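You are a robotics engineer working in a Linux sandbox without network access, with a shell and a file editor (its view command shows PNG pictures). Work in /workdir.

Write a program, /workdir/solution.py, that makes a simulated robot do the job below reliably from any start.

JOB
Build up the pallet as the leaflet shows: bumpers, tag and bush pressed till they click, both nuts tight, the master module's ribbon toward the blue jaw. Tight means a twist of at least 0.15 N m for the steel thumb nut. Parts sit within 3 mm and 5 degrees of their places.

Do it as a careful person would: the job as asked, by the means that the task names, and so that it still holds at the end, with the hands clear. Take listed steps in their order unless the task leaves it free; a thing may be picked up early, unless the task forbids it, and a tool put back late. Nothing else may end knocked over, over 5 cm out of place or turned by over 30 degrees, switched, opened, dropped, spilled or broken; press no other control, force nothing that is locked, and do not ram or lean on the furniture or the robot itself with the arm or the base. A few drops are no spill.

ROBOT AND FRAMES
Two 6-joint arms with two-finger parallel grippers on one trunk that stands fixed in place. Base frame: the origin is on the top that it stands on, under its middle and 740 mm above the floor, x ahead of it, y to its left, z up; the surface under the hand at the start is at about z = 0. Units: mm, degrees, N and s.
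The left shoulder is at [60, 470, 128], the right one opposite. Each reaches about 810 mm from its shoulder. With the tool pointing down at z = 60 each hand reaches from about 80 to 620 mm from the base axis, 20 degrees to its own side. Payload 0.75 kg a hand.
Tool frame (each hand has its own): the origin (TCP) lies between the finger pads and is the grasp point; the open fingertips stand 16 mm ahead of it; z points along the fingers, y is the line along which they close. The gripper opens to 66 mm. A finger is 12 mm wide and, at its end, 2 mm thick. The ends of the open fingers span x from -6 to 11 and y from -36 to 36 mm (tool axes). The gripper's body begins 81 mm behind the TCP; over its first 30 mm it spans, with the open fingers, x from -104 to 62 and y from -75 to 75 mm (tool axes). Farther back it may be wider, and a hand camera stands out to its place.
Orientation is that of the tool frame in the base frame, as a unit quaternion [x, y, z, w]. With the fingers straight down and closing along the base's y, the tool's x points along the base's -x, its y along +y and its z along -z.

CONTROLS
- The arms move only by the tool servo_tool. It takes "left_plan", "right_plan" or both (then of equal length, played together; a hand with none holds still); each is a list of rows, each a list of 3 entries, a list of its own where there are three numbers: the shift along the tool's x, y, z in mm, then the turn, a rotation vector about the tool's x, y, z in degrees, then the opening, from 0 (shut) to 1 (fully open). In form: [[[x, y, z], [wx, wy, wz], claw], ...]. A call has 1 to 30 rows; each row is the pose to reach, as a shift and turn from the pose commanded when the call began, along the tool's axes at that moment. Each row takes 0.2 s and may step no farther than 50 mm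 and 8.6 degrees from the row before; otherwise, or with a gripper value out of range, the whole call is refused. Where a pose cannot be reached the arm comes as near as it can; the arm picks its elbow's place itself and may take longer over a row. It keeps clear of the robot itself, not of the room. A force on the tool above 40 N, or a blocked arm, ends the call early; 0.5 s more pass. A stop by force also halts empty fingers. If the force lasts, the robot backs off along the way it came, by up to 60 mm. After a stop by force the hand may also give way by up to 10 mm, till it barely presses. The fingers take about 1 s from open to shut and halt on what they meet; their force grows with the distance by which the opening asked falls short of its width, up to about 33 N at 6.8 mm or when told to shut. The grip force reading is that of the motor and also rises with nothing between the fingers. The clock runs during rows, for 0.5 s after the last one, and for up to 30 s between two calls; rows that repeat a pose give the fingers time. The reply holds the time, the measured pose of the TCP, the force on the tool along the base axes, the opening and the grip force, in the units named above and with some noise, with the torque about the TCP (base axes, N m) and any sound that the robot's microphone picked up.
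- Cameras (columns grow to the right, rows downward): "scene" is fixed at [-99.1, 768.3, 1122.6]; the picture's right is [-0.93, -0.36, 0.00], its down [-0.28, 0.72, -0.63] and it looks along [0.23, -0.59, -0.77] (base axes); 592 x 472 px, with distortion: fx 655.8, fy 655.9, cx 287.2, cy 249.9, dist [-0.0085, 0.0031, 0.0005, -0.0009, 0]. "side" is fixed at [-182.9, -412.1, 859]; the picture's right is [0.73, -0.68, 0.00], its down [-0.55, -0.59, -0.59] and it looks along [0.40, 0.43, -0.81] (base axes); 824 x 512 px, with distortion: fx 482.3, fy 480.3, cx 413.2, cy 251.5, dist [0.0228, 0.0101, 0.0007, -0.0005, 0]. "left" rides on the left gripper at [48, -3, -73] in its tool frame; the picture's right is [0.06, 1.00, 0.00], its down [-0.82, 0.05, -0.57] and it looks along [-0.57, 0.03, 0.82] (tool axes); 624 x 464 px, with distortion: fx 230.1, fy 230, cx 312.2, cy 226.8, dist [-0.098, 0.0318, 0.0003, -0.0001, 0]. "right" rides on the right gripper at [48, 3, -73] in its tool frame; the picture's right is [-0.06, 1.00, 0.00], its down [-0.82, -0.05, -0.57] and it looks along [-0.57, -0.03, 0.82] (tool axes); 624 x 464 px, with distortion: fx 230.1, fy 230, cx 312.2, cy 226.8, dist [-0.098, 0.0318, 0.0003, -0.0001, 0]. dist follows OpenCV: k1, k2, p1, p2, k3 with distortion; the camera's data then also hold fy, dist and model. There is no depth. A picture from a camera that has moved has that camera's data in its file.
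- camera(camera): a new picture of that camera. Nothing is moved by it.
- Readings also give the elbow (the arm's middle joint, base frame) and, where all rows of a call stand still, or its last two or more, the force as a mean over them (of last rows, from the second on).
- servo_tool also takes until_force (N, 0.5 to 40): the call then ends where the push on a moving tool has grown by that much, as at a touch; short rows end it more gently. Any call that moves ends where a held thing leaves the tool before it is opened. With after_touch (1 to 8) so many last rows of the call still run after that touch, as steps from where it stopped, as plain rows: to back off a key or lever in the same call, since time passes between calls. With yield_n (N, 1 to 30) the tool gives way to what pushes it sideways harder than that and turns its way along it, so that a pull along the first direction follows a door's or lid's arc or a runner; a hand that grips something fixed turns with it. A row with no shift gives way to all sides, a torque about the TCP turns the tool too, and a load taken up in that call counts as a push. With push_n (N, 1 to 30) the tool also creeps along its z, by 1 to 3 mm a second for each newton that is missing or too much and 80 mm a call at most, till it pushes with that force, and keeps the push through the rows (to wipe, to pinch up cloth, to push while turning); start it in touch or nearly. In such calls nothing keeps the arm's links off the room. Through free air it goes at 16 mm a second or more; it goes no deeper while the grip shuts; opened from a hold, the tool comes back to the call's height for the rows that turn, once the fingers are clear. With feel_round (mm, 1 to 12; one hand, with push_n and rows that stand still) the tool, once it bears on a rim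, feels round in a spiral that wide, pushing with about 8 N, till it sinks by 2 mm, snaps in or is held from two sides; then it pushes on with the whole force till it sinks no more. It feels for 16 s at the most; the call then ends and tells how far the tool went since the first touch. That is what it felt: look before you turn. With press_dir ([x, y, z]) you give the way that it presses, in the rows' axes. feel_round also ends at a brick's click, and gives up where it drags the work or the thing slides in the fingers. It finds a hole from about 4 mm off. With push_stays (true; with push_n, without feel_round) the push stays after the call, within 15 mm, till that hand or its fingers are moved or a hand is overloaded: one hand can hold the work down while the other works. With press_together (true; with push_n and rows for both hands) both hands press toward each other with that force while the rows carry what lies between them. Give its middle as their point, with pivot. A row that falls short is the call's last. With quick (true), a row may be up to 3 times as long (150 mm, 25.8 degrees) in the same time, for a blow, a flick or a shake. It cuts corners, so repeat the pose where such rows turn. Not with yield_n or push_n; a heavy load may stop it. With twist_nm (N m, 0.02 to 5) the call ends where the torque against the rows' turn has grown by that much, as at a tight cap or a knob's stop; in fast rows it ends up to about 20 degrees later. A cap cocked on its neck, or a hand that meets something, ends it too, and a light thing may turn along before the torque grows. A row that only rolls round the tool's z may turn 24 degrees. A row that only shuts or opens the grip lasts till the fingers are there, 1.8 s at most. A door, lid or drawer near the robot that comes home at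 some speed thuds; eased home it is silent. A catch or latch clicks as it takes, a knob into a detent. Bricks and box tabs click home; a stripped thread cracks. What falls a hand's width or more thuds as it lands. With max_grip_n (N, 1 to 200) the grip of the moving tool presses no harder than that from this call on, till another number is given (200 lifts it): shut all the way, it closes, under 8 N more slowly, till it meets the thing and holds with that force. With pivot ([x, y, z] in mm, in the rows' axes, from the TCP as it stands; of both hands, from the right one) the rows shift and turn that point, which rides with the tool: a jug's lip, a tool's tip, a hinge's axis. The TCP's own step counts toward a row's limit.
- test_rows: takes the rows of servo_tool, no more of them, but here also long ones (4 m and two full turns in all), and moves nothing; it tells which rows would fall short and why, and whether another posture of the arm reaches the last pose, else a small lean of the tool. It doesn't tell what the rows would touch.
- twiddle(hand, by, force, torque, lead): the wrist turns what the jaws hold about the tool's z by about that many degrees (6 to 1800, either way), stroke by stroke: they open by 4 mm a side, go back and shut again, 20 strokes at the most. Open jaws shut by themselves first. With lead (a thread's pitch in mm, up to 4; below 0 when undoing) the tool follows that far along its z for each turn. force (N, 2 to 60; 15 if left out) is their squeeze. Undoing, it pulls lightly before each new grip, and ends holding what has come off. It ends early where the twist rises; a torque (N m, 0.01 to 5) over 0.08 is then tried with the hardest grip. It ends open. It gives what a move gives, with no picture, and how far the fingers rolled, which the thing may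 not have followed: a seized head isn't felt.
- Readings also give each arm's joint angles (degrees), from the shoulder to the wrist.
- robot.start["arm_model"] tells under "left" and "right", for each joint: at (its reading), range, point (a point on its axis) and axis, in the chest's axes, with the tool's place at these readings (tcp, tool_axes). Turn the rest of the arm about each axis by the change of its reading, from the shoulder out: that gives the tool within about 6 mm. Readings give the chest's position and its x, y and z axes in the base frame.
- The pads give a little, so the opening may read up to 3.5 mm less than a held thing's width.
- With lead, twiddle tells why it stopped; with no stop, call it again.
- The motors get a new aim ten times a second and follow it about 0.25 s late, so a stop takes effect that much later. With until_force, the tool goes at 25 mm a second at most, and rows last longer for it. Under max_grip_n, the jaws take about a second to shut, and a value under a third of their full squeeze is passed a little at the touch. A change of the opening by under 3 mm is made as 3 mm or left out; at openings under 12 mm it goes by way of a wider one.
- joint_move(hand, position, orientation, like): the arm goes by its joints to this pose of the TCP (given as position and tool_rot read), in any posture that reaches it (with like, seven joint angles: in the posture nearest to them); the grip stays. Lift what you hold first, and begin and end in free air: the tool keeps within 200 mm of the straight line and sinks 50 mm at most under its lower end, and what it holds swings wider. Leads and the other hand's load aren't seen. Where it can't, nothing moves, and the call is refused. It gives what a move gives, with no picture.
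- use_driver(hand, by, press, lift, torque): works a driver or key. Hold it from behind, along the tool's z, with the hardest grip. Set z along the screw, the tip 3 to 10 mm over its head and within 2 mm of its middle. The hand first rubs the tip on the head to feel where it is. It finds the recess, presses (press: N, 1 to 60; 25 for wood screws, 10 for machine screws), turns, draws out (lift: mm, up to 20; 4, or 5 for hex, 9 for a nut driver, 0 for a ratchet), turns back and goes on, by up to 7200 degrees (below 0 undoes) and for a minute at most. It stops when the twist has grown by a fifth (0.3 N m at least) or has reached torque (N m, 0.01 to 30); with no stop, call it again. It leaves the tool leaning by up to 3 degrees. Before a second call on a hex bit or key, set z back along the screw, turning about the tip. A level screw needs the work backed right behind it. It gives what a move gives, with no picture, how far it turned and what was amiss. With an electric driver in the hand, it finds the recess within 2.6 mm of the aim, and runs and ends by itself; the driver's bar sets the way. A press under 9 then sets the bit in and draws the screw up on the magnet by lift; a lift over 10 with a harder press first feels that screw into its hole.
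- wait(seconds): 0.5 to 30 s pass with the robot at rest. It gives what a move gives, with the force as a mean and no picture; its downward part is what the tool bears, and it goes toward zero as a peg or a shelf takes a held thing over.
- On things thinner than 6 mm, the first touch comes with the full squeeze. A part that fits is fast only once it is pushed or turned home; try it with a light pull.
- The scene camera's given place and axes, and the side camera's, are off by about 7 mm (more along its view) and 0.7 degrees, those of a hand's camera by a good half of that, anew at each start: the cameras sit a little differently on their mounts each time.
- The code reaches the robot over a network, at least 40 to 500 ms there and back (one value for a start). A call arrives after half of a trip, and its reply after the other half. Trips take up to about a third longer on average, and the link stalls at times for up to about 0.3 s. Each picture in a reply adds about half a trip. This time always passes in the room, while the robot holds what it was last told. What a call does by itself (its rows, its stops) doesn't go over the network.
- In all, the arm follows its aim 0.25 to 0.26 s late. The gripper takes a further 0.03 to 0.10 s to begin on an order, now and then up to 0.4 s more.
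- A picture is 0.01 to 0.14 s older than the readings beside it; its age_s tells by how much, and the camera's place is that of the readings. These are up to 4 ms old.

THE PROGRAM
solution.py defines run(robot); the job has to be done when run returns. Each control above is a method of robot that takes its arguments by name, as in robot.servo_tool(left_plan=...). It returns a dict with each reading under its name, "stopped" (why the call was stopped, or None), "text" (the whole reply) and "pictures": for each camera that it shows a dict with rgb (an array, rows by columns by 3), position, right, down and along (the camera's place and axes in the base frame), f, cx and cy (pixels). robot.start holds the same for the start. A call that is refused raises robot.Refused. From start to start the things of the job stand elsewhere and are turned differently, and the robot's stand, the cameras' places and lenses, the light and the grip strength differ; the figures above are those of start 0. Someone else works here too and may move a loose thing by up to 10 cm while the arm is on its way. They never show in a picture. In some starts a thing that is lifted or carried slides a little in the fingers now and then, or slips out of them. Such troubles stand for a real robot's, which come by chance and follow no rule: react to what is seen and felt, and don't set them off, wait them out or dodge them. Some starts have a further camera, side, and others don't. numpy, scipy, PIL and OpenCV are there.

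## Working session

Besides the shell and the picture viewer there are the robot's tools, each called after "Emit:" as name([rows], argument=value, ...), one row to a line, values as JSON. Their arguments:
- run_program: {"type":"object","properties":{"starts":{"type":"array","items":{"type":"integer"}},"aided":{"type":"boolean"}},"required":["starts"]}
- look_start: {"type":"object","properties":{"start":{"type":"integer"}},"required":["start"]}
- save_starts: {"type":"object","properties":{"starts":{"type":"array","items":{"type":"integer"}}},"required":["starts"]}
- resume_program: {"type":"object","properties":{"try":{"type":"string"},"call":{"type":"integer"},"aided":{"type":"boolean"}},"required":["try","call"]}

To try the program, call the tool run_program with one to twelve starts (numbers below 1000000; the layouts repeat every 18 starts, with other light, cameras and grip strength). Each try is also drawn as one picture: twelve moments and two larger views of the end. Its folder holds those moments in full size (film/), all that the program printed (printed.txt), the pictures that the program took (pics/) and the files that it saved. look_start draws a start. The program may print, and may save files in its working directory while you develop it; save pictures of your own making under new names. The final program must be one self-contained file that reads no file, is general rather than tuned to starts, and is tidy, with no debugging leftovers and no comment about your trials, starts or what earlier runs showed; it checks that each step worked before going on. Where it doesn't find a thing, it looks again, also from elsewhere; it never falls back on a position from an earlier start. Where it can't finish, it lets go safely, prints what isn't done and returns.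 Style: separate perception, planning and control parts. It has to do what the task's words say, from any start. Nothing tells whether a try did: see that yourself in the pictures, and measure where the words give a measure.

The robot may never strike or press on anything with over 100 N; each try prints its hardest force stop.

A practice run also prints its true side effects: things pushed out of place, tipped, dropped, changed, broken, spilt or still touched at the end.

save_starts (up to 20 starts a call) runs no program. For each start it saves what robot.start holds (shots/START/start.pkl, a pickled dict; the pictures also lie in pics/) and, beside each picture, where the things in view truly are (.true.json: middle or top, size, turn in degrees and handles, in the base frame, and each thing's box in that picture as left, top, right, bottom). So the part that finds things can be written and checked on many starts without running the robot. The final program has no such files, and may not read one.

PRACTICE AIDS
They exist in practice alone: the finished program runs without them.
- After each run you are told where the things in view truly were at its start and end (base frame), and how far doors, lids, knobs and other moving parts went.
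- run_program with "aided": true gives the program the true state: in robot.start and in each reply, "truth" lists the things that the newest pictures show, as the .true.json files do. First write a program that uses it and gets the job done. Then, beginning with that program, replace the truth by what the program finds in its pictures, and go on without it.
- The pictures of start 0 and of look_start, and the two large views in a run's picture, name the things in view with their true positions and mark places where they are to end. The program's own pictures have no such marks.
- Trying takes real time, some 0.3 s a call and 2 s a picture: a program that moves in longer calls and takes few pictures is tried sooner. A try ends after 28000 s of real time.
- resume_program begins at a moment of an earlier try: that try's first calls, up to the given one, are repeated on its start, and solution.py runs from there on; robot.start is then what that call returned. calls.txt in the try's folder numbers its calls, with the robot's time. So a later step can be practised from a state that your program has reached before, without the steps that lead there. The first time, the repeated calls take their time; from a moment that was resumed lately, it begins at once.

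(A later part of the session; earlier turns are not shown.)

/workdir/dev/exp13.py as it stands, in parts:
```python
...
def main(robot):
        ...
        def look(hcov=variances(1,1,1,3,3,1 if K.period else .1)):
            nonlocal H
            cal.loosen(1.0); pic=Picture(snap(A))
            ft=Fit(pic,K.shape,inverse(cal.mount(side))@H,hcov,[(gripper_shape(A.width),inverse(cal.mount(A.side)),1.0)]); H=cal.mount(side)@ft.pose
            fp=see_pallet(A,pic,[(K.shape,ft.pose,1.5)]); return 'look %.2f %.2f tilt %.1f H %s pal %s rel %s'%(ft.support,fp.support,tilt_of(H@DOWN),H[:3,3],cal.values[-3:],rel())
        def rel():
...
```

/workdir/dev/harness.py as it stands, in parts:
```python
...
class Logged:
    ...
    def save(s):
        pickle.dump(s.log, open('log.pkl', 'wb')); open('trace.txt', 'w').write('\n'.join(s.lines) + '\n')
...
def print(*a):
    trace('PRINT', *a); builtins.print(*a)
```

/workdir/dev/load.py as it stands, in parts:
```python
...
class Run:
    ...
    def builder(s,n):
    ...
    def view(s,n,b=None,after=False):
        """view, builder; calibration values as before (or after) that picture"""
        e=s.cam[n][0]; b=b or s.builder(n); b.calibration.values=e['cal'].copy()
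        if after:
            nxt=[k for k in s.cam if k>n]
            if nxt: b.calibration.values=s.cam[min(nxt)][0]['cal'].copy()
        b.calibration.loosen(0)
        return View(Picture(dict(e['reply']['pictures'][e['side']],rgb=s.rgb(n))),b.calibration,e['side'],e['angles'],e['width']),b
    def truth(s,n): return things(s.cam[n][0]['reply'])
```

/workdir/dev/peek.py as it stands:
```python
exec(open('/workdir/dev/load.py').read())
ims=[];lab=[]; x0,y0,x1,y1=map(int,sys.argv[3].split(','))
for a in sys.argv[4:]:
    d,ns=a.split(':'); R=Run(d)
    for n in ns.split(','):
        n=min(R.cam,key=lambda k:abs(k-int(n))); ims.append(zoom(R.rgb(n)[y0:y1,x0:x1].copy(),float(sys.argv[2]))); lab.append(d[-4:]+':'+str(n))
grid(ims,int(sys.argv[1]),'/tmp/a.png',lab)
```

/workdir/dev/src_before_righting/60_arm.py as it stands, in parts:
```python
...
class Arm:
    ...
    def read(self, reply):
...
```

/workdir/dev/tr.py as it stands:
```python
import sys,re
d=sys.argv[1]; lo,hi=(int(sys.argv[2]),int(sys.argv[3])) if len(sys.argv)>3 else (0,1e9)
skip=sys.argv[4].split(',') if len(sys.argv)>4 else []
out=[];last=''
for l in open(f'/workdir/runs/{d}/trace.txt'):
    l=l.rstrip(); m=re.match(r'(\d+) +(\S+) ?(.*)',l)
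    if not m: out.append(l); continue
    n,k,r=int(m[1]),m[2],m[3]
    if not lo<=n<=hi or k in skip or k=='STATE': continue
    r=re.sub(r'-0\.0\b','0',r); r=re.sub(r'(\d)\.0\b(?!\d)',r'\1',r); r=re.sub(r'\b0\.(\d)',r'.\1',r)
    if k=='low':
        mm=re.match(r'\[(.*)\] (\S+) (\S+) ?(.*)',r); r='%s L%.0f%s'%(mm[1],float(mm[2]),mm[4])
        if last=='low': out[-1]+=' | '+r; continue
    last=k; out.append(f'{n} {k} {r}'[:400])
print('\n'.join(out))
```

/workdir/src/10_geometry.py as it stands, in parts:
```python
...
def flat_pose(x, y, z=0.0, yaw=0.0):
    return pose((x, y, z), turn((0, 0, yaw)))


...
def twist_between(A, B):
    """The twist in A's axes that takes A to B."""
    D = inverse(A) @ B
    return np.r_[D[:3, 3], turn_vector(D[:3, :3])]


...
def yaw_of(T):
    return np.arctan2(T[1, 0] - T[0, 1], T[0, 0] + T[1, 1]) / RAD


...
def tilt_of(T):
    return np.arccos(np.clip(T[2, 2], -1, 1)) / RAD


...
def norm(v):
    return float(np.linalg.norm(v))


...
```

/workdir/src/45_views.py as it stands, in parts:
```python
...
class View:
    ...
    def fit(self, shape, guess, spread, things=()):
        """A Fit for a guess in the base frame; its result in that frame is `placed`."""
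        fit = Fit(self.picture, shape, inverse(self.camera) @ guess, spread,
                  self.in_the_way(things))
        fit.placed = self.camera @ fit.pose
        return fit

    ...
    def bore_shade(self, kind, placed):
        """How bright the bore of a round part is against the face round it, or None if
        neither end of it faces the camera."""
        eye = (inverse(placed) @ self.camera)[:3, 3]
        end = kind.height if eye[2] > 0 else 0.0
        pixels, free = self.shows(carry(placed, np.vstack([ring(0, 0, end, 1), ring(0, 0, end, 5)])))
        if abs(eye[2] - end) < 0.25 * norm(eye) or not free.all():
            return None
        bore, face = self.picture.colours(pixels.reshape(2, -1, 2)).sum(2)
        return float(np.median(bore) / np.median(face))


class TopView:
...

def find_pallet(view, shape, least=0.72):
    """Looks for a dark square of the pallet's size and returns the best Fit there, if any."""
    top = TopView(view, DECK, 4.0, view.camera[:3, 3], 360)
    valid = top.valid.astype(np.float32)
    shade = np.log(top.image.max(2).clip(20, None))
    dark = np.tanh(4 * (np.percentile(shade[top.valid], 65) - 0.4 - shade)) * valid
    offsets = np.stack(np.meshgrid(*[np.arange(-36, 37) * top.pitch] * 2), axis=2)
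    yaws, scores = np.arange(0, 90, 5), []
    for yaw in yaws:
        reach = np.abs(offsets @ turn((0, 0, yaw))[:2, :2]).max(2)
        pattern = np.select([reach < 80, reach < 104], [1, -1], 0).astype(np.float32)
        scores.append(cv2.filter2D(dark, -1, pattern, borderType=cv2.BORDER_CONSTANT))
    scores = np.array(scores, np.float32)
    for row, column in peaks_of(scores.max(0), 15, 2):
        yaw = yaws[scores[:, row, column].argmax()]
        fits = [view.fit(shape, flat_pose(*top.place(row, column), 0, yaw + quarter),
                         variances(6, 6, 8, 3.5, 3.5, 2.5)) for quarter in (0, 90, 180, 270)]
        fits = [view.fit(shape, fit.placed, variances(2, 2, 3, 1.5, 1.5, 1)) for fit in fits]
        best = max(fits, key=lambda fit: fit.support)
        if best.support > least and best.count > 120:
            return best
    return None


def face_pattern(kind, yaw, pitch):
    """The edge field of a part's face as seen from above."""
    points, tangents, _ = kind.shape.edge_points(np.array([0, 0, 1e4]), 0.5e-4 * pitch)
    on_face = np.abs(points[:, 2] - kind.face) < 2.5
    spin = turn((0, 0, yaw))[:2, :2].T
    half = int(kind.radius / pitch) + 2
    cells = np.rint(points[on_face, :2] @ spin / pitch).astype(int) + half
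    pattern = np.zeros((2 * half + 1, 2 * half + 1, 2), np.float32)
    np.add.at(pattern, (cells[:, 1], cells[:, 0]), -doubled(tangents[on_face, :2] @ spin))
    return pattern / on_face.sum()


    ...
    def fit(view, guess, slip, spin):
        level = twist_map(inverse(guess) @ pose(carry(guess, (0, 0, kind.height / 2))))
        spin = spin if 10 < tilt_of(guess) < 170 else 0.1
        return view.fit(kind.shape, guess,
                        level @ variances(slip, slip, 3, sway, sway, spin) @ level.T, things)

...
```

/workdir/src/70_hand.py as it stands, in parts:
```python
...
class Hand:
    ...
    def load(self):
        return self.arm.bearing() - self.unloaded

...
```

Emit:
run_program(starts=[35,36,37,38,39,40,41,42,43,44,45,46], aided=true)

```text
start 35: the program ran to its end; ended at 1076 s after 718 calls; force stops 0; side effects: none; picture: runs/034_start35/film.png
truly, at the start (base frame, mm): switch target middle [152.0, -156.0, 10.0], turned 20.0 degrees; spacer pillar middle [324.0, 420.0, 14.0], turned -118.0 degrees; spacer pillar middle [208.0, -311.0, 14.0], turned -70.0 degrees; nest plate middle [346.0, 328.0, 13.0], turned -118.0 degrees; nest insert middle [220.0, -148.0, 11.0], turned -70.0 degrees; jaw block middle [244.0, -213.0, 15.0], turned -70.0 degrees; master module middle [267.0, -276.0, 18.0], turned 110.0 degrees; lens sleeve middle [262.0, 305.0, 16.0], turned -118.0 degrees; corner bumper middle [267.0, 451.0, 11.0], turned -118.0 degrees; corner bumper middle [147.0, -334.0, 11.0], turned -70.0 degrees; corner bumper middle [239.0, 400.0, 11.0], turned -118.0 degrees; corner bumper middle [128.0, -279.0, 11.0], turned -70.0 degrees; steel thumb nut middle [296.0, 367.0, 12.0], turned -118.0 degrees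; steel thumb nut middle [188.0, -255.0, 12.0], turned -70.0 degrees; data tag middle [210.0, 345.0, 11.0], turned -118.0 degrees; sleeve bush middle [106.0, -221.0, 11.0], turned -70.0 degrees
truly, at the end (base frame, mm): switch target middle [213.0, 26.0, 20.0], turned 90.0 degrees; spacer pillar middle [271.0, 110.0, 24.0], turned -118.0 degrees; spacer pillar middle [271.0, -6.0, 24.0], turned -70.0 degrees; nest plate middle [271.0, 52.0, 42.0], turned -90.0 degrees; nest insert middle [270.0, 65.0, 49.0], turned -90.0 degrees; jaw block middle [271.0, 33.0, 52.0], turned -90.0 degrees; master module middle [270.0, 65.0, 66.0], turned -90.0 degrees; lens sleeve middle [328.0, 52.0, 29.0], turned -118.0 degrees; corner bumper middle [205.0, -14.0, 21.0], turned -119.0 degrees; corner bumper middle [337.0, -14.0, 21.0], turned -160.0 degrees; corner bumper middle [337.0, 118.0, 21.0], turned -104.0 degrees; corner bumper middle [205.0, 118.0, 21.0], turned -70.0 degrees; steel thumb nut middle [271.0, 110.0, 49.0], turned -141.0 degrees; steel thumb nut middle [271.0, -6.0, 49.0], turned -100.0 degrees; data tag middle [213.0, 78.0, 21.0], turned 151.0 degrees; sleeve bush middle [329.0, 52.0, 21.0], turned -73.0 degrees
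The pallet is built up.

start 36: the program ran to its end; ended at 1109 s after 676 calls; force stops 0; side effects: none; picture: runs/034_start36/film.png
truly, at the start (base frame, mm): switch target middle [201.0, -188.0, 10.0], turned 17.0 degrees; spacer pillar middle [269.0, 376.0, 14.0], turned -70.0 degrees; spacer pillar middle [249.0, -346.0, 14.0], turned -73.0 degrees; nest plate middle [352.0, 331.0, 13.0], turned -70.0 degrees; nest insert middle [269.0, -183.0, 11.0], turned -73.0 degrees; jaw block middle [290.0, -249.0, 15.0], turned -73.0 degrees; master module middle [310.0, -313.0, 18.0], turned 107.0 degrees; lens sleeve middle [313.0, 254.0, 16.0], turned -70.0 degrees; corner bumper middle [208.0, 354.0, 11.0], turned -70.0 degrees; corner bumper middle [187.0, -365.0, 11.0], turned -73.0 degrees; corner bumper middle [228.0, 299.0, 11.0], turned -70.0 degrees; corner bumper middle [170.0, -309.0, 11.0], turned -73.0 degrees; steel thumb nut middle [289.0, 320.0, 12.0], turned -70.0 degrees; steel thumb nut middle [232.0, -288.0, 12.0], turned -73.0 degrees; data tag middle [249.0, 241.0, 11.0], turned -70.0 degrees; sleeve bush middle [152.0, -250.0, 11.0], turned -73.0 degrees
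truly, at the end (base frame, mm): switch target middle [215.0, -26.0, 20.0], turned 91.0 degrees; spacer pillar middle [272.0, 59.0, 24.0], turned -73.0 degrees; spacer pillar middle [273.0, -57.0, 24.0], turned -74.0 degrees; nest plate middle [273.0, 1.0, 42.0], turned -90.0 degrees; nest insert middle [273.0, 13.0, 49.0], turned -89.0 degrees; jaw block middle [273.0, -18.0, 52.0], turned -89.0 degrees; master module middle [273.0, 12.0, 66.0], turned -89.0 degrees; lens sleeve middle [331.0, 1.0, 29.0], turned -71.0 degrees; corner bumper middle [338.0, 67.0, 21.0], turned -26.0 degrees; corner bumper middle [207.0, -66.0, 21.0], turned 122.0 degrees; corner bumper middle [206.0, 66.0, 21.0], turned -101.0 degrees; corner bumper middle [339.0, -65.0, 21.0], turned -118.0 degrees; steel thumb nut middle [272.0, 59.0, 49.0], turned -91.0 degrees; steel thumb nut middle [273.0, -57.0, 49.0], turned -98.0 degrees; data tag middle [214.0, 26.0, 21.0], turned -86.0 degrees; sleeve bush middle [331.0, 1.0, 21.0], turned -72.0 degrees
The pallet is built up.

start 37: the program ran to its end; ended at 97 s after 34 calls; force stops 0; side effects: none; picture: runs/034_start37/film.png
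truly, at the start (base frame, mm): switch target middle [217.0, -113.0, 10.0], turned 13.0 degrees; spacer pillar middle [289.0, 414.0, 14.0], turned -92.0 degrees; spacer pillar middle [253.0, -274.0, 14.0], turned -77.0 degrees; nest plate middle [350.0, 342.0, 13.0], turned -92.0 degrees; nest insert middle [286.0, -113.0, 11.0], turned -77.0 degrees; jaw block middle [301.0, -182.0, 15.0], turned -77.0 degrees; master module middle [316.0, -247.0, 18.0], turned 103.0 degrees; lens sleeve middle [285.0, 284.0, 16.0], turned -92.0 degrees; corner bumper middle [224.0, 416.0, 11.0], turned -92.0 degrees; corner bumper middle [190.0, -288.0, 11.0], turned -77.0 degrees; corner bumper middle [222.0, 358.0, 11.0], turned -92.0 degrees; corner bumper middle [177.0, -232.0, 11.0], turned -77.0 degrees; steel thumb nut middle [287.0, 354.0, 12.0], turned -92.0 degrees; steel thumb nut middle [240.0, -216.0, 12.0], turned -77.0 degrees; data tag middle [220.0, 296.0, 11.0], turned -92.0 degrees; sleeve bush middle [164.0, -171.0, 11.0], turned -77.0 degrees
truly, at the end (base frame, mm): switch target middle [217.0, -113.0, 10.0], turned 13.0 degrees; spacer pillar middle [289.0, 414.0, 14.0], turned -92.0 degrees; spacer pillar middle [253.0, -274.0, 14.0], turned -77.0 degrees; nest plate middle [350.0, 342.0, 13.0], turned -92.0 degrees; nest insert middle [286.0, -113.0, 11.0], turned -77.0 degrees; jaw block middle [301.0, -182.0, 15.0], turned -77.0 degrees; master module middle [316.0, -247.0, 18.0], turned 103.0 degrees; lens sleeve middle [285.0, 284.0, 16.0], turned -92.0 degrees; corner bumper middle [224.0, 416.0, 11.0], turned -92.0 degrees; corner bumper middle [190.0, -288.0, 11.0], turned -77.0 degrees; corner bumper middle [222.0, 358.0, 11.0], turned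 -92.0 degrees; corner bumper middle [177.0, -232.0, 11.0], turned -77.0 degrees; steel thumb nut middle [287.0, 354.0, 12.0], turned -92.0 degrees; steel thumb nut middle [240.0, -216.0, 12.0], turned -77.0 degrees; data tag middle [220.0, 296.0, 11.0], turned -92.0 degrees; sleeve bush middle [164.0, -171.0, 11.0], turned -77.0 degrees
Giving up: the right hand doesn't see the pallet
Not done: corner bumper at (-66, -66), corner bumper at (-66, 66), corner bumper at (66, -66), corner bumper at (66, 66), switch target at (26, -58), data tag at (-26, -58), sleeve bush at (0, 58), spacer pillar at (-58, 0), spacer pillar at (58, 0), nest plate at (0, 0), steel thumb nut at (-58, 0), steel thumb nut at (58, 0), nest insert at (-11.75, 0), jaw block at (19.25, 0), master module at (-11.75, 0), lens sleeve at (0, 58)

start 38: the program ran to its end; ended at 1191 s after 823 calls; force stops 0; side effects: none; picture: runs/034_start38/film.png
truly, at the start (base frame, mm): switch target middle [249.0, -205.0, 10.0], turned 6.0 degrees; spacer pillar middle [165.0, 294.0, 14.0], turned -68.0 degrees; spacer pillar middle [267.0, -369.0, 14.0], turned -84.0 degrees; nest plate middle [250.0, 253.0, 13.0], turned -68.0 degrees; nest insert middle [317.0, -213.0, 11.0], turned -84.0 degrees; jaw block middle [325.0, -282.0, 15.0], turned -84.0 degrees; master module middle [333.0, -349.0, 18.0], turned 96.0 degrees; lens sleeve middle [214.0, 174.0, 16.0], turned -68.0 degrees; corner bumper middle [105.0, 270.0, 11.0], turned -68.0 degrees; corner bumper middle [203.0, -377.0, 11.0], turned -84.0 degrees; corner bumper middle [127.0, 216.0, 11.0], turned -68.0 degrees; corner bumper middle [196.0, -319.0, 11.0], turned -84.0 degrees; steel thumb nut middle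 [188.0, 239.0, 12.0], turned -68.0 degrees; steel thumb nut middle [261.0, -310.0, 12.0], turned -84.0 degrees; data tag middle [150.0, 159.0, 11.0], turned -68.0 degrees; sleeve bush middle [189.0, -257.0, 11.0], turned -84.0 degrees
truly, at the end (base frame, mm): switch target middle [164.0, -85.0, 20.0], turned 90.0 degrees; spacer pillar middle [221.0, -117.0, 24.0], turned 121.0 degrees; spacer pillar middle [221.0, -2.0, 24.0], turned -81.0 degrees; nest plate middle [221.0, -59.0, 42.0], turned -90.0 degrees; nest insert middle [221.0, -47.0, 49.0], turned -90.0 degrees; jaw block middle [221.0, -79.0, 52.0], turned -90.0 degrees; master module middle [221.0, -47.0, 66.0], turned -90.0 degrees; lens sleeve middle [280.0, -59.0, 29.0], turned -68.0 degrees; corner bumper middle [287.0, -125.0, 21.0], turned 97.0 degrees; corner bumper middle [287.0, 7.0, 21.0], turned -87.0 degrees; corner bumper middle [155.0, 7.0, 21.0], turned -83.0 degrees; corner bumper middle [155.0, -125.0, 21.0], turned -54.0 degrees; steel thumb nut middle [221.0, -117.0, 49.0], turned 21.0 degrees; steel thumb nut middle [221.0, -1.0, 49.0], turned -109.0 degrees; data tag middle [163.0, -33.0, 21.0], turned -69.0 degrees; sleeve bush middle [279.0, -59.0, 21.0], turned -82.0 degrees
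The pallet is built up.

start 39: the program ran to its end; ended at 1197 s after 778 calls; force stops 0; side effects: none; picture: runs/034_start39/film.png
truly, at the start (base frame, mm): switch target middle [239.0, -94.0, 10.0], turned 7.0 degrees; spacer pillar middle [331.0, 481.0, 14.0], turned -102.0 degrees; spacer pillar middle [257.0, -258.0, 14.0], turned -83.0 degrees; nest plate middle [379.0, 400.0, 13.0], turned -102.0 degrees; nest insert middle [307.0, -101.0, 11.0], turned -83.0 degrees; jaw block middle [315.0, -171.0, 15.0], turned -83.0 degrees; master module middle [323.0, -238.0, 18.0], turned 97.0 degrees; lens sleeve middle [305.0, 354.0, 16.0], turned -102.0 degrees; corner bumper middle [268.0, 494.0, 11.0], turned -102.0 degrees; corner bumper middle [193.0, -266.0, 11.0], turned -83.0 degrees; corner bumper middle [256.0, 437.0, 11.0], turned -102.0 degrees; corner bumper middle [186.0, -208.0, 11.0], turned -83.0 degrees; steel thumb nut middle [319.0, 422.0, 12.0], turned -102.0 degrees; steel thumb nut middle [251.0, -199.0, 12.0], turned -83.0 degrees; data tag middle [244.0, 377.0, 11.0], turned -102.0 degrees; sleeve bush middle [179.0, -146.0, 11.0], turned -83.0 degrees
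truly, at the end (base frame, mm): switch target middle [212.0, 79.0, 20.0], turned 89.0 degrees; spacer pillar middle [271.0, 162.0, 24.0], turned -103.0 degrees; spacer pillar middle [269.0, 45.0, 24.0], turned -86.0 degrees; nest plate middle [270.0, 103.0, 42.0], turned -91.0 degrees; nest insert middle [271.0, 115.0, 49.0], turned -91.0 degrees; jaw block middle [270.0, 84.0, 52.0], turned -91.0 degrees; master module middle [271.0, 115.0, 66.0], turned -91.0 degrees; lens sleeve middle [328.0, 102.0, 29.0], turned -103.0 degrees; corner bumper middle [205.0, 171.0, 21.0], turned -103.0 degrees; corner bumper middle [335.0, 36.0, 21.0], turned -85.0 degrees; corner bumper middle [337.0, 168.0, 21.0], turned -104.0 degrees; corner bumper middle [203.0, 39.0, 21.0], turned -70.0 degrees; steel thumb nut middle [271.0, 162.0, 49.0], turned -129.0 degrees; steel thumb nut middle [269.0, 46.0, 49.0], turned -109.0 degrees; data tag middle [213.0, 131.0, 21.0], turned -73.0 degrees; sleeve bush middle [328.0, 103.0, 21.0], turned -74.0 degrees
The pallet is built up.

start 40: the program ran to its end; ended at 1296 s after 757 calls; force stops 0; side effects: none; picture: runs/034_start40/film.png
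truly, at the start (base frame, mm): switch target middle [256.0, -320.0, 10.0], turned 8.0 degrees; spacer pillar middle [211.0, 241.0, 14.0], turned -102.0 degrees; spacer pillar middle [280.0, -483.0, 14.0], turned -82.0 degrees; nest plate middle [258.0, 159.0, 13.0], turned -102.0 degrees; nest insert middle [324.0, -325.0, 11.0], turned -82.0 degrees; jaw block middle [334.0, -394.0, 15.0], turned -82.0 degrees; master module middle [344.0, -460.0, 18.0], turned 98.0 degrees; lens sleeve middle [184.0, 114.0, 16.0], turned -102.0 degrees; corner bumper middle [148.0, 255.0, 11.0], turned -102.0 degrees; corner bumper middle [215.0, -492.0, 11.0], turned -82.0 degrees; corner bumper middle [135.0, 198.0, 11.0], turned -102.0 degrees; corner bumper middle [207.0, -435.0, 11.0], turned -82.0 degrees; steel thumb nut middle [198.0, 183.0, 12.0], turned -102.0 degrees; steel thumb nut middle [271.0, -424.0, 12.0], turned -82.0 degrees; data tag middle [122.0, 138.0, 11.0], turned -102.0 degrees; sleeve bush middle [198.0, -374.0, 11.0], turned -82.0 degrees
truly, at the end (base frame, mm): switch target middle [215.0, -126.0, 20.0], turned 90.0 degrees; spacer pillar middle [274.0, -42.0, 24.0], turned -101.0 degrees; spacer pillar middle [273.0, -158.0, 24.0], turned -80.0 degrees; nest plate middle [274.0, -100.0, 42.0], turned -90.0 degrees; nest insert middle [274.0, -88.0, 49.0], turned -90.0 degrees; jaw block middle [274.0, -119.0, 52.0], turned -90.0 degrees; master module middle [274.0, -88.0, 66.0], turned -90.0 degrees; lens sleeve middle [331.0, -101.0, 29.0], turned -116.0 degrees; corner bumper middle [208.0, -34.0, 21.0], turned -118.0 degrees; corner bumper middle [340.0, -35.0, 21.0], turned -36.0 degrees; corner bumper middle [207.0, -166.0, 21.0],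 turned -177.0 degrees; corner bumper middle [339.0, -167.0, 21.0], turned -157.0 degrees; steel thumb nut middle [274.0, -42.0, 49.0], turned -171.0 degrees; steel thumb nut middle [273.0, -158.0, 49.0], turned -102.0 degrees; data tag middle [215.0, -74.0, 21.0], turned -103.0 degrees; sleeve bush middle [331.0, -101.0, 21.0], turned -98.0 degrees
Trying again: the jaw block isn't where it was seen
The pallet is built up.

start 41: the program ran to its end; ended at 1070 s after 719 calls; force stops 0; side effects: none; picture: runs/034_start41/film.png
truly, at the start (base frame, mm): switch target middle [260.0, -208.0, 10.0], turned 23.0 degrees; spacer pillar middle [267.0, 385.0, 14.0], turned -92.0 degrees; spacer pillar middle [324.0, -360.0, 14.0], turned -67.0 degrees; nest plate middle [327.0, 312.0, 13.0], turned -92.0 degrees; nest insert middle [328.0, -196.0, 11.0], turned -67.0 degrees; jaw block middle [355.0, -261.0, 15.0], turned -67.0 degrees; master module middle [381.0, -322.0, 18.0], turned 113.0 degrees; lens sleeve middle [262.0, 255.0, 16.0], turned -92.0 degrees; corner bumper middle [202.0, 387.0, 11.0], turned -92.0 degrees; corner bumper middle [264.0, -386.0, 11.0], turned -67.0 degrees; corner bumper middle [200.0, 329.0, 11.0], turned -92.0 degrees; corner bumper middle [242.0, -332.0, 11.0], turned -67.0 degrees; steel thumb nut middle [265.0, 325.0, 12.0], turned -92.0 degrees; steel thumb nut middle [301.0, -305.0, 12.0], turned -67.0 degrees; data tag middle [197.0, 267.0, 11.0], turned -92.0 degrees; sleeve bush middle [218.0, -275.0, 11.0], turned -67.0 degrees
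truly, at the end (base frame, mm): switch target middle [213.0, -23.0, 20.0], turned 89.0 degrees; spacer pillar middle [273.0, 60.0, 24.0], turned -105.0 degrees; spacer pillar middle [270.0, -56.0, 24.0], turned -69.0 degrees; nest plate middle [271.0, 2.0, 42.0], turned -91.0 degrees; nest insert middle [272.0, 14.0, 49.0], turned -91.0 degrees; jaw block middle [271.0, -18.0, 52.0], turned -91.0 degrees; master module middle [272.0, 15.0, 66.0], turned -91.0 degrees; lens sleeve middle [329.0, 1.0, 29.0], turned -93.0 degrees; corner bumper middle [338.0, 66.0, 21.0], turned -33.0 degrees; corner bumper middle [204.0, -63.0, 21.0], turned -98.0 degrees; corner bumper middle [206.0, 69.0, 21.0], turned 173.0 degrees; corner bumper middle [336.0, -66.0, 21.0], turned -68.0 degrees; steel thumb nut middle [272.0, 60.0, 49.0], turned -117.0 degrees; steel thumb nut middle [270.0, -56.0, 49.0], turned -85.0 degrees; data tag middle [214.0, 29.0, 21.0], turned -108.0 degrees; sleeve bush middle [329.0, 1.0, 21.0], turned -69.0 degrees
Trying again: the steel thumb nut isn't where it was seen
The pallet is built up.

start 42: the program ran to its end; ended at 1229 s after 794 calls; force stops 0; side effects: none; picture: runs/034_start42/film.png
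truly, at the start (base frame, mm): switch target middle [244.0, -126.0, 10.0], turned 25.0 degrees; spacer pillar middle [267.0, 459.0, 14.0], turned -90.0 degrees; spacer pillar middle [313.0, -276.0, 14.0], turned -65.0 degrees; nest plate middle [331.0, 390.0, 13.0], turned -90.0 degrees; nest insert middle [311.0, -112.0, 11.0], turned -65.0 degrees; jaw block middle [340.0, -176.0, 15.0], turned -65.0 degrees; master module middle [368.0, -237.0, 18.0], turned 115.0 degrees; lens sleeve middle [268.0, 329.0, 16.0], turned -90.0 degrees; corner bumper middle [202.0, 459.0, 11.0], turned -90.0 degrees; corner bumper middle [254.0, -303.0, 11.0], turned -65.0 degrees; corner bumper middle [203.0, 401.0, 11.0], turned -90.0 degrees; corner bumper middle [230.0, -251.0, 11.0], turned -65.0 degrees; steel thumb nut middle [268.0, 399.0, 12.0], turned -90.0 degrees; steel thumb nut middle [288.0, -222.0, 12.0], turned -65.0 degrees; data tag middle [203.0, 339.0, 11.0], turned -90.0 degrees; sleeve bush middle [204.0, -194.0, 11.0], turned -65.0 degrees
truly, at the end (base frame, mm): switch target middle [215.0, 75.0, 20.0], turned 89.0 degrees; spacer pillar middle [274.0, 158.0, 24.0], turned -91.0 degrees; spacer pillar middle [273.0, 43.0, 24.0], turned -64.0 degrees; nest plate middle [274.0, 100.0, 42.0], turned -90.0 degrees; nest insert middle [274.0, 112.0, 49.0], turned -90.0 degrees; jaw block middle [274.0, 81.0, 52.0], turned -90.0 degrees; master module middle [275.0, 112.0, 66.0], turned -90.0 degrees; lens sleeve middle [332.0, 100.0, 29.0], turned -91.0 degrees; corner bumper middle [340.0, 166.0, 21.0], turned -30.0 degrees; corner bumper middle [208.0, 35.0, 21.0], turned -94.0 degrees; corner bumper middle [340.0, 34.0, 21.0], turned -90.0 degrees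; corner bumper middle [208.0, 167.0, 21.0], turned -40.0 degrees; steel thumb nut middle [274.0, 159.0, 49.0], turned -112.0 degrees; steel thumb nut middle [274.0, 43.0, 49.0], turned -105.0 degrees; data tag middle [216.0, 127.0, 21.0], turned -120.0 degrees; sleeve bush middle [332.0, 100.0, 21.0], turned -50.0 degrees
Trying again: the switch target isn't where it was seen
The pallet is built up.

start 43: the program ran to its end; ended at 1091 s after 741 calls; force stops 0; side effects: none; picture: runs/034_start43/film.png
truly, at the start (base frame, mm): switch target middle [243.0, -143.0, 10.0], turned -3.0 degrees; spacer pillar middle [311.0, 384.0, 14.0], turned -90.0 degrees; spacer pillar middle [235.0, -308.0, 14.0], turned -93.0 degrees; nest plate middle [374.0, 314.0, 13.0], turned -90.0 degrees; nest insert middle [309.0, -161.0, 11.0], turned -93.0 degrees; jaw block middle [306.0, -231.0, 15.0], turned -93.0 degrees; master module middle [303.0, -298.0, 18.0], turned 87.0 degrees; lens sleeve middle [311.0, 254.0, 16.0], turned -90.0 degrees; corner bumper middle [246.0, 384.0, 11.0], turned -90.0 degrees; corner bumper middle [170.0, -304.0, 11.0], turned -93.0 degrees; corner bumper middle [246.0, 326.0, 11.0], turned -90.0 degrees; corner bumper middle [173.0, -246.0, 11.0], turned -93.0 degrees; steel thumb nut middle [311.0, 324.0, 12.0], turned -90.0 degrees; steel thumb nut middle [238.0, -248.0, 12.0], turned -93.0 degrees; data tag middle [246.0, 264.0, 11.0], turned -90.0 degrees; sleeve bush middle [176.0, -184.0, 11.0], turned -93.0 degrees
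truly, at the end (base frame, mm): switch target middle [209.0, 33.0, 20.0], turned -88.0 degrees; spacer pillar middle [263.0, 119.0, 24.0], turned -87.0 degrees; spacer pillar middle [267.0, 3.0, 24.0], turned -91.0 degrees; nest plate middle [265.0, 61.0, 42.0], turned -88.0 degrees; nest insert middle [265.0, 72.0, 49.0], turned -87.0 degrees; jaw block middle [266.0, 42.0, 52.0], turned -88.0 degrees; master module middle [265.0, 72.0, 66.0], turned -88.0 degrees; lens sleeve middle [324.0, 63.0, 29.0], turned -88.0 degrees; corner bumper middle [197.0, 124.0, 21.0], turned -42.0 degrees; corner bumper middle [334.0, -2.0, 21.0], turned -135.0 degrees; corner bumper middle [329.0, 130.0, 21.0], turned -87.0 degrees; corner bumper middle [202.0, -7.0, 21.0], turned -75.0 degrees; steel thumb nut middle [263.0, 119.0, 49.0], turned -118.0 degrees; steel thumb nut middle [268.0, 3.0, 49.0], turned -119.0 degrees; data tag middle [207.0, 85.0, 21.0], turned -103.0 degrees; sleeve bush middle [324.0, 63.0, 21.0], turned -1.0 degrees
Trying again: the sleeve bush isn't where it was seen
The pallet is built up.

start 44: the program ran to its end; ended at 1662 s after 910 calls; force stops 0; side effects: none; picture: runs/034_start44/film.png
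truly, at the start (base frame, mm): switch target middle [195.0, -124.0, 10.0], turned 23.0 degrees; spacer pillar middle [268.0, 474.0, 14.0], turned -91.0 degrees; spacer pillar middle [260.0, -275.0, 14.0], turned -67.0 degrees; nest plate middle [330.0, 403.0, 13.0], turned -91.0 degrees; nest insert middle [262.0, -111.0, 11.0], turned -67.0 degrees; jaw block middle [290.0, -175.0, 15.0], turned -67.0 degrees; master module middle [316.0, -237.0, 18.0], turned 113.0 degrees; lens sleeve middle [266.0, 344.0, 16.0], turned -91.0 degrees; corner bumper middle [203.0, 475.0, 11.0], turned -91.0 degrees; corner bumper middle [200.0, -301.0, 11.0], turned -67.0 degrees; corner bumper middle [202.0, 417.0, 11.0], turned -91.0 degrees; corner bumper middle [177.0, -248.0, 11.0], turned -67.0 degrees; steel thumb nut middle [267.0, 414.0, 12.0], turned -91.0 degrees; steel thumb nut middle [236.0, -220.0, 12.0], turned -67.0 degrees; data tag middle [201.0, 355.0, 11.0], turned -91.0 degrees; sleeve bush middle [153.0, -191.0, 11.0], turned -67.0 degrees
truly, at the end (base frame, mm): switch target middle [213.0, 79.0, 20.0], turned 89.0 degrees; spacer pillar middle [272.0, 162.0, 24.0], turned -92.0 degrees; spacer pillar middle [270.0, 47.0, 24.0], turned -67.0 degrees; nest plate middle [271.0, 104.0, 42.0], turned -91.0 degrees; nest insert middle [271.0, 115.0, 49.0], turned -91.0 degrees; jaw block middle [271.0, 84.0, 52.0], turned -91.0 degrees; master module middle [272.0, 114.0, 66.0], turned -91.0 degrees; lens sleeve middle [328.0, 103.0, 29.0], turned -92.0 degrees; corner bumper middle [336.0, 37.0, 21.0], turned -137.0 degrees; corner bumper middle [204.0, 39.0, 21.0], turned -37.0 degrees; corner bumper middle [338.0, 169.0, 21.0], turned -17.0 degrees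; corner bumper middle [206.0, 171.0, 21.0], turned 30.0 degrees; steel thumb nut middle [272.0, 162.0, 49.0], turned -118.0 degrees; steel thumb nut middle [270.0, 46.0, 49.0], turned -93.0 degrees; data tag middle [213.0, 131.0, 21.0], turned 147.0 degrees; sleeve bush middle [329.0, 103.0, 21.0], turned -12.0 degrees
Trying again: the sleeve bush isn't where it was seen
The pallet is built up.

start 45: the program ran to its end; ended at 1150 s after 674 calls; force stops 0; side effects: none; picture: runs/034_start45/film.png
truly, at the start (base frame, mm): switch target middle [279.0, -217.0, 10.0], turned 2.0 degrees; spacer pillar middle [298.0, 333.0, 14.0], turned -110.0 degrees; spacer pillar middle [285.0, -381.0, 14.0], turned -88.0 degrees; nest plate middle [333.0, 246.0, 13.0], turned -110.0 degrees; nest insert middle [347.0, -229.0, 11.0], turned -88.0 degrees; jaw block middle [349.0, -299.0, 15.0], turned -88.0 degrees; master module middle [351.0, -366.0, 18.0], turned 92.0 degrees; lens sleeve middle [253.0, 211.0, 16.0], turned -110.0 degrees; corner bumper middle [236.0, 355.0, 11.0], turned -110.0 degrees; corner bumper middle [220.0, -384.0, 11.0], turned -88.0 degrees; corner bumper middle [217.0, 301.0, 11.0], turned -110.0 degrees; corner bumper middle [218.0, -326.0, 11.0], turned -88.0 degrees; steel thumb nut middle [277.0, 277.0, 12.0], turned -110.0 degrees; steel thumb nut middle [283.0, -321.0, 12.0], turned -88.0 degrees; data tag middle [195.0, 243.0, 11.0], turned -110.0 degrees; sleeve bush middle [216.0, -264.0, 11.0], turned -88.0 degrees
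truly, at the end (base frame, mm): switch target middle [216.0, -26.0, 20.0], turned 90.0 degrees; spacer pillar middle [274.0, 57.0, 24.0], turned -107.0 degrees; spacer pillar middle [274.0, -58.0, 24.0], turned -87.0 degrees; nest plate middle [274.0, -1.0, 42.0], turned -90.0 degrees; nest insert middle [275.0, 12.0, 49.0], turned -90.0 degrees; jaw block middle [274.0, -20.0, 52.0], turned -90.0 degrees; master module middle [275.0, 12.0, 66.0], turned -90.0 degrees; lens sleeve middle [332.0, 0.0, 29.0], turned -107.0 degrees; corner bumper middle [340.0, 65.0, 21.0], turned -110.0 degrees; corner bumper middle [340.0, -67.0, 21.0], turned -135.0 degrees; corner bumper middle [208.0, 65.0, 21.0], turned -127.0 degrees; corner bumper middle [208.0, -67.0, 21.0], turned -57.0 degrees; steel thumb nut middle [274.0, 57.0, 49.0], turned -132.0 degrees; steel thumb nut middle [274.0, -59.0, 49.0], turned -112.0 degrees; data tag middle [216.0, 25.0, 21.0], turned -110.0 degrees; sleeve bush middle [332.0, -1.0, 21.0], turned -88.0 degrees
The pallet is built up.

start 46: the program ran to its end; ended at 1078 s after 721 calls; force stops 0; side effects: none; picture: runs/034_start46/film.png
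truly, at the start (base frame, mm): switch target middle [271.0, -140.0, 10.0], turned -11.0 degrees; spacer pillar middle [278.0, 423.0, 14.0], turned -97.0 degrees; spacer pillar middle [238.0, -302.0, 14.0], turned -101.0 degrees; nest plate middle [332.0, 346.0, 13.0], turned -97.0 degrees; nest insert middle [333.0, -168.0, 11.0], turned -101.0 degrees; jaw block middle [320.0, -237.0, 15.0], turned -101.0 degrees; master module middle [306.0, -302.0, 18.0], turned 79.0 degrees; lens sleeve middle [262.0, 294.0, 16.0], turned -97.0 degrees; corner bumper middle [214.0, 431.0, 11.0], turned -97.0 degrees; corner bumper middle [174.0, -289.0, 11.0], turned -101.0 degrees; corner bumper middle [207.0, 373.0, 11.0], turned -97.0 degrees; corner bumper middle [186.0, -232.0, 11.0], turned -101.0 degrees; steel thumb nut middle [271.0, 363.0, 12.0], turned -97.0 degrees; steel thumb nut middle [250.0, -243.0, 12.0], turned -101.0 degrees; data tag middle [199.0, 312.0, 11.0], turned -97.0 degrees; sleeve bush middle [198.0, -171.0, 11.0], turned -101.0 degrees
truly, at the end (base frame, mm): switch target middle [161.0, 31.0, 20.0], turned -93.0 degrees; spacer pillar middle [218.0, -3.0, 24.0], turned -100.0 degrees; spacer pillar middle [223.0, 112.0, 24.0], turned -95.0 degrees; nest plate middle [220.0, 55.0, 42.0], turned -93.0 degrees; nest insert middle [221.0, 67.0, 49.0], turned 88.0 degrees; jaw block middle [219.0, 36.0, 52.0], turned -93.0 degrees; master module middle [220.0, 66.0, 66.0], turned -92.0 degrees; lens sleeve middle [278.0, 51.0, 29.0], turned -100.0 degrees; corner bumper middle [157.0, 123.0, 21.0], turned 32.0 degrees; corner bumper middle [289.0, 117.0, 21.0], turned -151.0 degrees; corner bumper middle [283.0, -15.0, 21.0], turned -96.0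 degrees; corner bumper middle [151.0, -9.0, 21.0], turned -104.0 degrees; steel thumb nut middle [223.0, 112.0, 49.0], turned -122.0 degrees; steel thumb nut middle [217.0, -4.0, 49.0], turned -127.0 degrees; data tag middle [163.0, 83.0, 21.0], turned -115.0 degrees; sleeve bush middle [278.0, 51.0, 21.0], turned -107.0 degrees
Trying again: the switch target isn't where it was seen
Trying again: the nest plate slipped out of the fingers
The pallet is built up.
```

```bash
cd /workdir; python3 dev/tr.py 034_start37 0 40 | cut -c1-250; cat > /tmp/q.py <<'E'
exec(open('/workdir/dev/load.py').read())
R=Run('034_start37'); print([(k,R.cam[k][0]['side']) for k in R.cam])
E
python3 /tmp/q.py; cat src/40_calibration.py
```

```text
13 calibrated left 5 [1.1 .2 -.2 -4.5 .2 -1.2 0 .2 .3 0 .4 -.2 -.2 -.2] [277.5 103.6 -89.5]
15 found (( plate .63) (pillar .83) (mb nut .67) (sleeve .68))
17 found (( plate .82) (bumper .85) (bumper .82) (ta tag .76) (pillar .72) (mb nut .52))
19 found (( plate .78) (bumper .85) (bumper .83) (pillar .71) (mb nut .57))
21 found (( plate .65) (bumper .77) (pillar .82) (sleeve .75) (mb nut .60))
33 pallet right .80 152 5.26
33 calibrated right 2 [1.1 -.9 1.3 0 1.9 4.6 -.3 0 -.8 .2 -3 .1 -.3 -.3] [260 92.6 -92.1]
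33 PRINT Giving up: the right hand doesn't see the pallet
34 PRINT Not done: corner bumper at (-66, -66), corner bumper at (-66, 66), corner bumper at (66, -66), corner bumper at (66, 66), switch target at (26, -58), data tag at (-26, -58), sleeve bush at (0, 58), spacer pillar at (-58, 0), spacer pillar at
[(3, 'left'), (5, 'left'), (7, 'left'), (10, 'left'), (13, 'left'), (15, 'left'), (17, 'left'), (19, 'left'), (21, 'left'), (24, 'right'), (26, 'right'), (28, 'right'), (31, 'right'), (33, 'right')]


# ======================================================================================
# Perception: where the hands truly are
# ======================================================================================

class Calibration:
    """Joint offsets, sag and camera mount of both arms, and the pallet's place, from
    sightings of the pallet and of the fingers."""

    ARM_SPREAD = np.array([2.5, 1.5, 1.5, 4.5, 2.5, 3.5,        # joint offsets
                           0.5, 0.5,                            # sag of shoulder and elbow
                           2.6, 2.6, 5.0, 0.3, 0.3, 0.3])       # camera mount
    SIZE = len(ARM_SPREAD)
    DRIFT = np.array([0.03, 0.04, 0.06, 0.1, 0.1, 0.1])
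    READING_SPREAD = np.array([0.15, 0.15, 0.2, 0.05, 0.05, 0.05])

    def __init__(self, chains, mounts):
        self.chains, self.mounts = chains, mounts
        self.slots = {side: k * self.SIZE for k, side in enumerate(chains)}
        self.covariance = variances(*self.ARM_SPREAD, *self.ARM_SPREAD, 30, 30, 10)
        self.values = np.zeros(len(self.covariance))
        self.loosen(0)

    def loosen(self, slide, side=None):
        """Sums up the sightings so far, and allows that the pallet may since have slid by
        some millimetres and that the given arm's offsets may have drifted."""
        drift = np.zeros(len(self.values))
        drift[-3:] = slide, slide, 0.6 * slide
        if side:
            drift[self.slots[side]:self.slots[side] + 6] = self.DRIFT
        self.covariance = self.covariance + variances(*drift)
        self.prior, self.trust = self.values.copy(), np.linalg.inv(self.covariance)
        self.sightings = []

    @property
    def pallet(self):
        x, y, yaw = self.values[-3:]
        return flat_pose(x, y, 0, yaw)

    def expect_pallet(self, placed):
        self.prior[-3:] = self.values[-3:] = placed[0, 3], placed[1, 3], yaw_of(placed)

    def _own(self, side):
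        return self.values[self.slots[side]:self.slots[side] + self.SIZE]

    def _levers(self, side, angles):
        J = self.chains[side].forward(angles)[1]
        return -J[2, 1:3] / RAD / 300 - (1.5, 1.0)

    def offsets(self, side, angles):
        own = self._own(side)
        offsets = own[:6].copy()
        offsets[1:3] += own[6:8] * self._levers(side, angles)
        return offsets

    def tool(self, side, angles):
        return self.chains[side].place(angles + self.offsets(side, angles))

    def mount(self, side):
        return nudged(self.mounts[side], self._own(side)[8:])

    def camera(self, side, angles):
        return self.tool(side, angles) @ self.mount(side)

    def predict(self, side, angles):
        """The pallet (the tool, if no angles are given) in the camera's axes, how its twist
        depends on the values, and how it depends on a twist of the tool."""
        slot, rates = self.slots[side], np.zeros((6, len(self.values)))
        if angles is None:
            seen, by_tool = inverse(self.mount(side)), np.zeros((6, 6))
        else:
            T, J = self.chains[side].forward(angles + self.offsets(side, angles))
            seen = inverse(T @ self.mount(side)) @ self.pallet
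            by_tool = -twist_map(inverse(self.pallet) @ pose(T[:3, 3]))
            rates[:, slot:slot + 6] = by_tool @ J
            rates[:, slot + 6:slot + 8] = by_tool @ J[:, 1:3] * self._levers(side, angles)
            rates[:3, -3:-1] = self.pallet[:2, :3].T
            rates[5, -1] = 1
        rates[:, slot + 8:slot + 14] = -twist_map(inverse(seen))
        return seen, rates, by_tool

    def expectation(self, side, angles, looseness=3.0):
        """A first guess and its covariance for a Fit of the pallet or of the fingers."""
        seen, rates, by_tool = self.predict(side, angles)
        noise = by_tool @ np.diag((looseness * self.READING_SPREAD) ** 2) @ by_tool.T
        return seen, rates @ self.covariance @ rates.T + noise + 1e-4 * np.eye(6)

    def add(self, side, angles, fit):
        self.sightings.append((side, angles, fit.pose, fit.information))
        for _ in range(3):
            self._improve()

    def _improve(self):
        normal, pull = self.trust.copy(), self.trust @ (self.prior - self.values)
        for age, (side, angles, measured, information) in enumerate(reversed(self.sightings)):
            seen, rates, by_tool = self.predict(side, angles)
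            noise = variances(0.1, 0.1, 0.1, 0.03, 0.03, 0.03)
            if angles is not None:
                noise = by_tool @ np.diag((1 + age) * self.READING_SPREAD ** 2) @ by_tool.T
            weight = np.linalg.solve(np.eye(6) + information @ noise, information)
            normal += rates.T @ weight @ rates
            pull += rates.T @ weight @ twist_between(seen, measured)
        self.covariance = np.linalg.inv(normal)
        self.values += self.covariance @ pull
```

```bash
cd /workdir && python3 dev/peek.py 3 1 0,0,624,464 034_start37:13,24,26,28,31,33; python3 -c "
from PIL import Image
a=Image.open('/tmp/a.png'); a.resize((a.width*3//4,a.height*3//4)).save('/tmp/a.png')"; cat > /tmp/q.py <<'E'
exec(open('/workdir/dev/load.py').read())
R=Run('034_start37'); b=R.builder(3)
print([ (t['centre'],t['yaw']) for t in R.truth(3) if 'pallet' in t['name']])
for n in (3,5,7,10,13,24,26,28,31,33):
    v,_=R.view(n,b); f=find_pallet(v,b.workplace.base_shape,0.3)
    print(n,R.cam[n][0]['cal'][-3:], f and (round(f.support,2),f.count,f.placed[:3,3],round(yaw_of(f.placed),1),round(tilt_of(f.placed),1)))
E
OMP_NUM_THREADS=1 python3 /tmp/q.py
```

```text
[]
3 [259.79  86.33 -87.54] (0.92, 326, array([259.95,  95.9 ,  -2.04]), np.float64(-86.4), np.float64(4.2))
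5 [275.78 104.37 -88.15] (0.73, 426, array([276.92, 105.  ,  -0.04]), np.float64(-88.0), np.float64(0.4))
7 [276.64 105.31 -89.6 ] (0.84, 377, array([276.23, 106.1 ,   0.13]), np.float64(-89.6), np.float64(0.2))
10 [277.26 104.31 -89.5 ] (0.91, 317, array([276.73, 103.63,   0.08]), np.float64(-89.4), np.float64(0.2))
13 [277.57 103.37 -89.47] (0.91, 341, array([277.17, 103.33,  -0.44]), np.float64(-89.5), np.float64(0.1))
24 [277.51 103.57 -89.48] (0.69, 324, array([265.5 , 108.47,   3.31]), np.float64(-88.3), np.float64(2.0))
26 [277.51 103.57 -89.48] (0.65, 352, array([268.27, 108.41,   5.84]), np.float64(-88.9), np.float64(1.6))
28 [277.51 103.57 -89.48] (0.44, 249, array([268.07, 107.55,   9.27]), np.float64(-88.4), np.float64(9.4))
31 [277.51 103.57 -89.48] (0.73, 199, array([267.35, 104.32,  -2.03]), np.float64(-88.2), np.float64(1.1))
33 [265.11  96.17 -91.35] None
```

View /tmp/a.png

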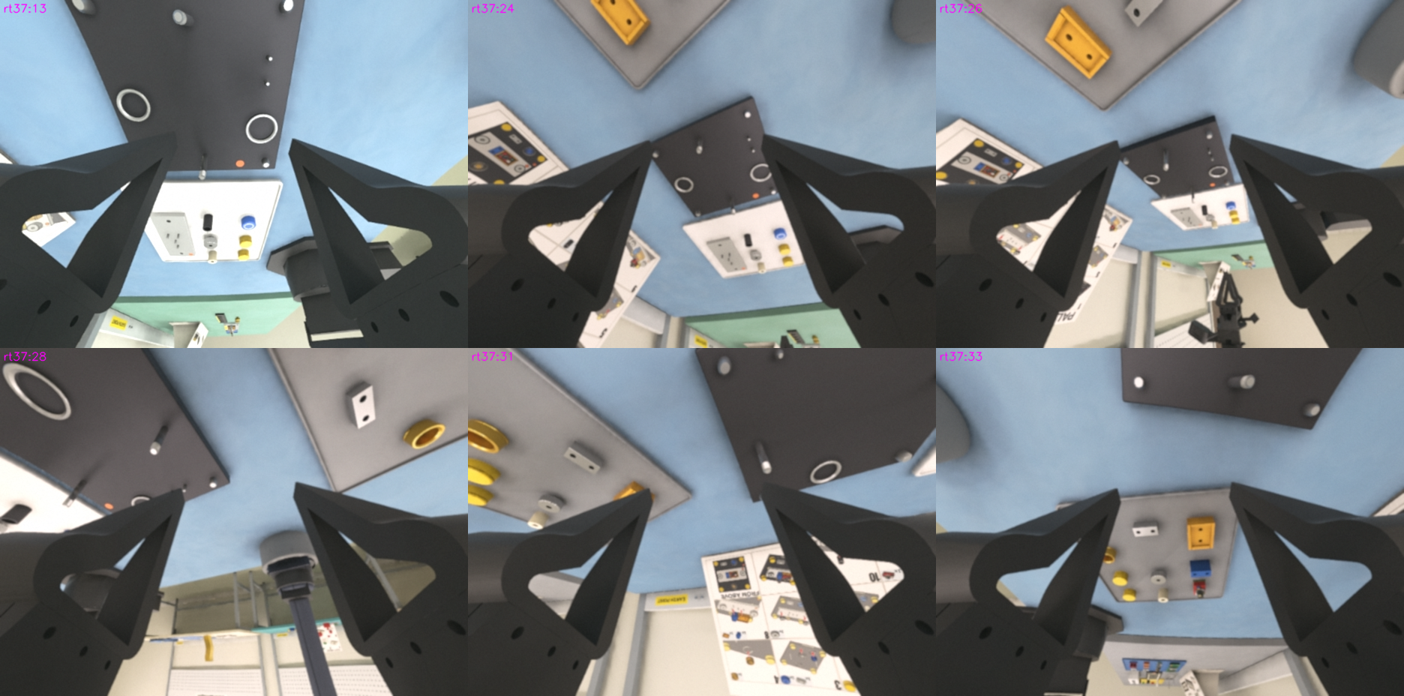

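```bash
cd /workdir && cat > dev/pallet_stats.py <<'E'
exec(open('/workdir/dev/load.py').read())
import inspect
src=open('/workdir/src/45_views.py').read(); i=src.index('def find_pallet'); j=src.index('def face_pattern')
s=src[i:j].replace('def find_pallet','def fp').replace('''        best = max(fits, key=lambda fit: fit.support)
        if best.support > least and best.count > 120:
            return best
''','''        yield sorted(fits,key=lambda f:-f.support)
''').replace('    return None\n','')
exec(s)
runs=sorted(os.path.basename(d) for d in glob.glob('/workdir/runs/03[14]_*')+glob.glob('/workdir/runs/026_*'))[int(sys.argv[1])::2]
for d in runs:
    R=Run(d); b=R.builder(3); ns=[k for k in R.cam if k<36]; ref=R.cam[ns[4]][0]['cal'][-3:]
    for n in ns:
        v,_=R.view(n,b)
        for k,fits in enumerate(fp(v,b.workplace.base_shape)):
            f=fits[0]; off=twist_between(flat_pose(ref[0],ref[1],0,ref[2]),f.placed)
            print(d,n,k,int(norm(off[:3])<45 and norm(off[3:])<12),'%.2f %.2f'%(f.support,fits[1].support),f.count,flush=True)
E
for k in 0 1; do OMP_NUM_THREADS=1 timeout 560 python3 dev/pallet_stats.py $k > /tmp/ps$k.txt & done; wait; cat /tmp/ps0.txt /tmp/ps1.txt > /tmp/ps.txt; python3 - <<'E'
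import numpy as np
L=[l.split() for l in open('/tmp/ps.txt')]
a=np.array([[float(x) for x in l[3:]] for l in L]); ok=a[:,0]==1; big=a[:,3]>120
print(len(a),ok.sum())
print('true',np.percentile(a[ok&big,1],[1,5,10,25,50]),'second',np.percentile(a[ok&big,2],[50,90,99]))
for l in sorted([l for l in L if l[3]=='0' and int(l[6])>120],key=lambda l:-float(l[4]))[:15]: print(l)
E
```

```text
838 340
true [0.5732 0.697  0.73   0.78   0.87  ] second [0.65   0.7    0.7326]
['026_start19', '19', '0', '0', '0.64', '0.58', '143']
['026_start21', '24', '1', '0', '0.61', '0.57', '185']
['031_start25', '15', '0', '0', '0.61', '0.52', '136']
['034_start36', '35', '1', '0', '0.61', '0.54', '145']
['026_start19', '15', '0', '0', '0.60', '0.51', '123']
['034_start43', '15', '0', '0', '0.57', '0.51', '132']
['031_start25', '21', '0', '0', '0.56', '0.56', '144']
['031_start30', '35', '1', '0', '0.55', '0.46', '165']
['034_start37', '15', '0', '0', '0.53', '0.45', '150']
['026_start20', '29', '1', '0', '0.48', '0.43', '260']
['034_start38', '33', '1', '0', '0.48', '0.43', '246']
['034_start44', '35', '1', '0', '0.48', '0.47', '157']
['031_start30', '31', '1', '0', '0.46', '0.44', '228']
['026_start32', '3', '1', '0', '0.46', '0.45', '178']
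['031_start29', '3', '1', '0', '0.46', '0.41', '147']
```

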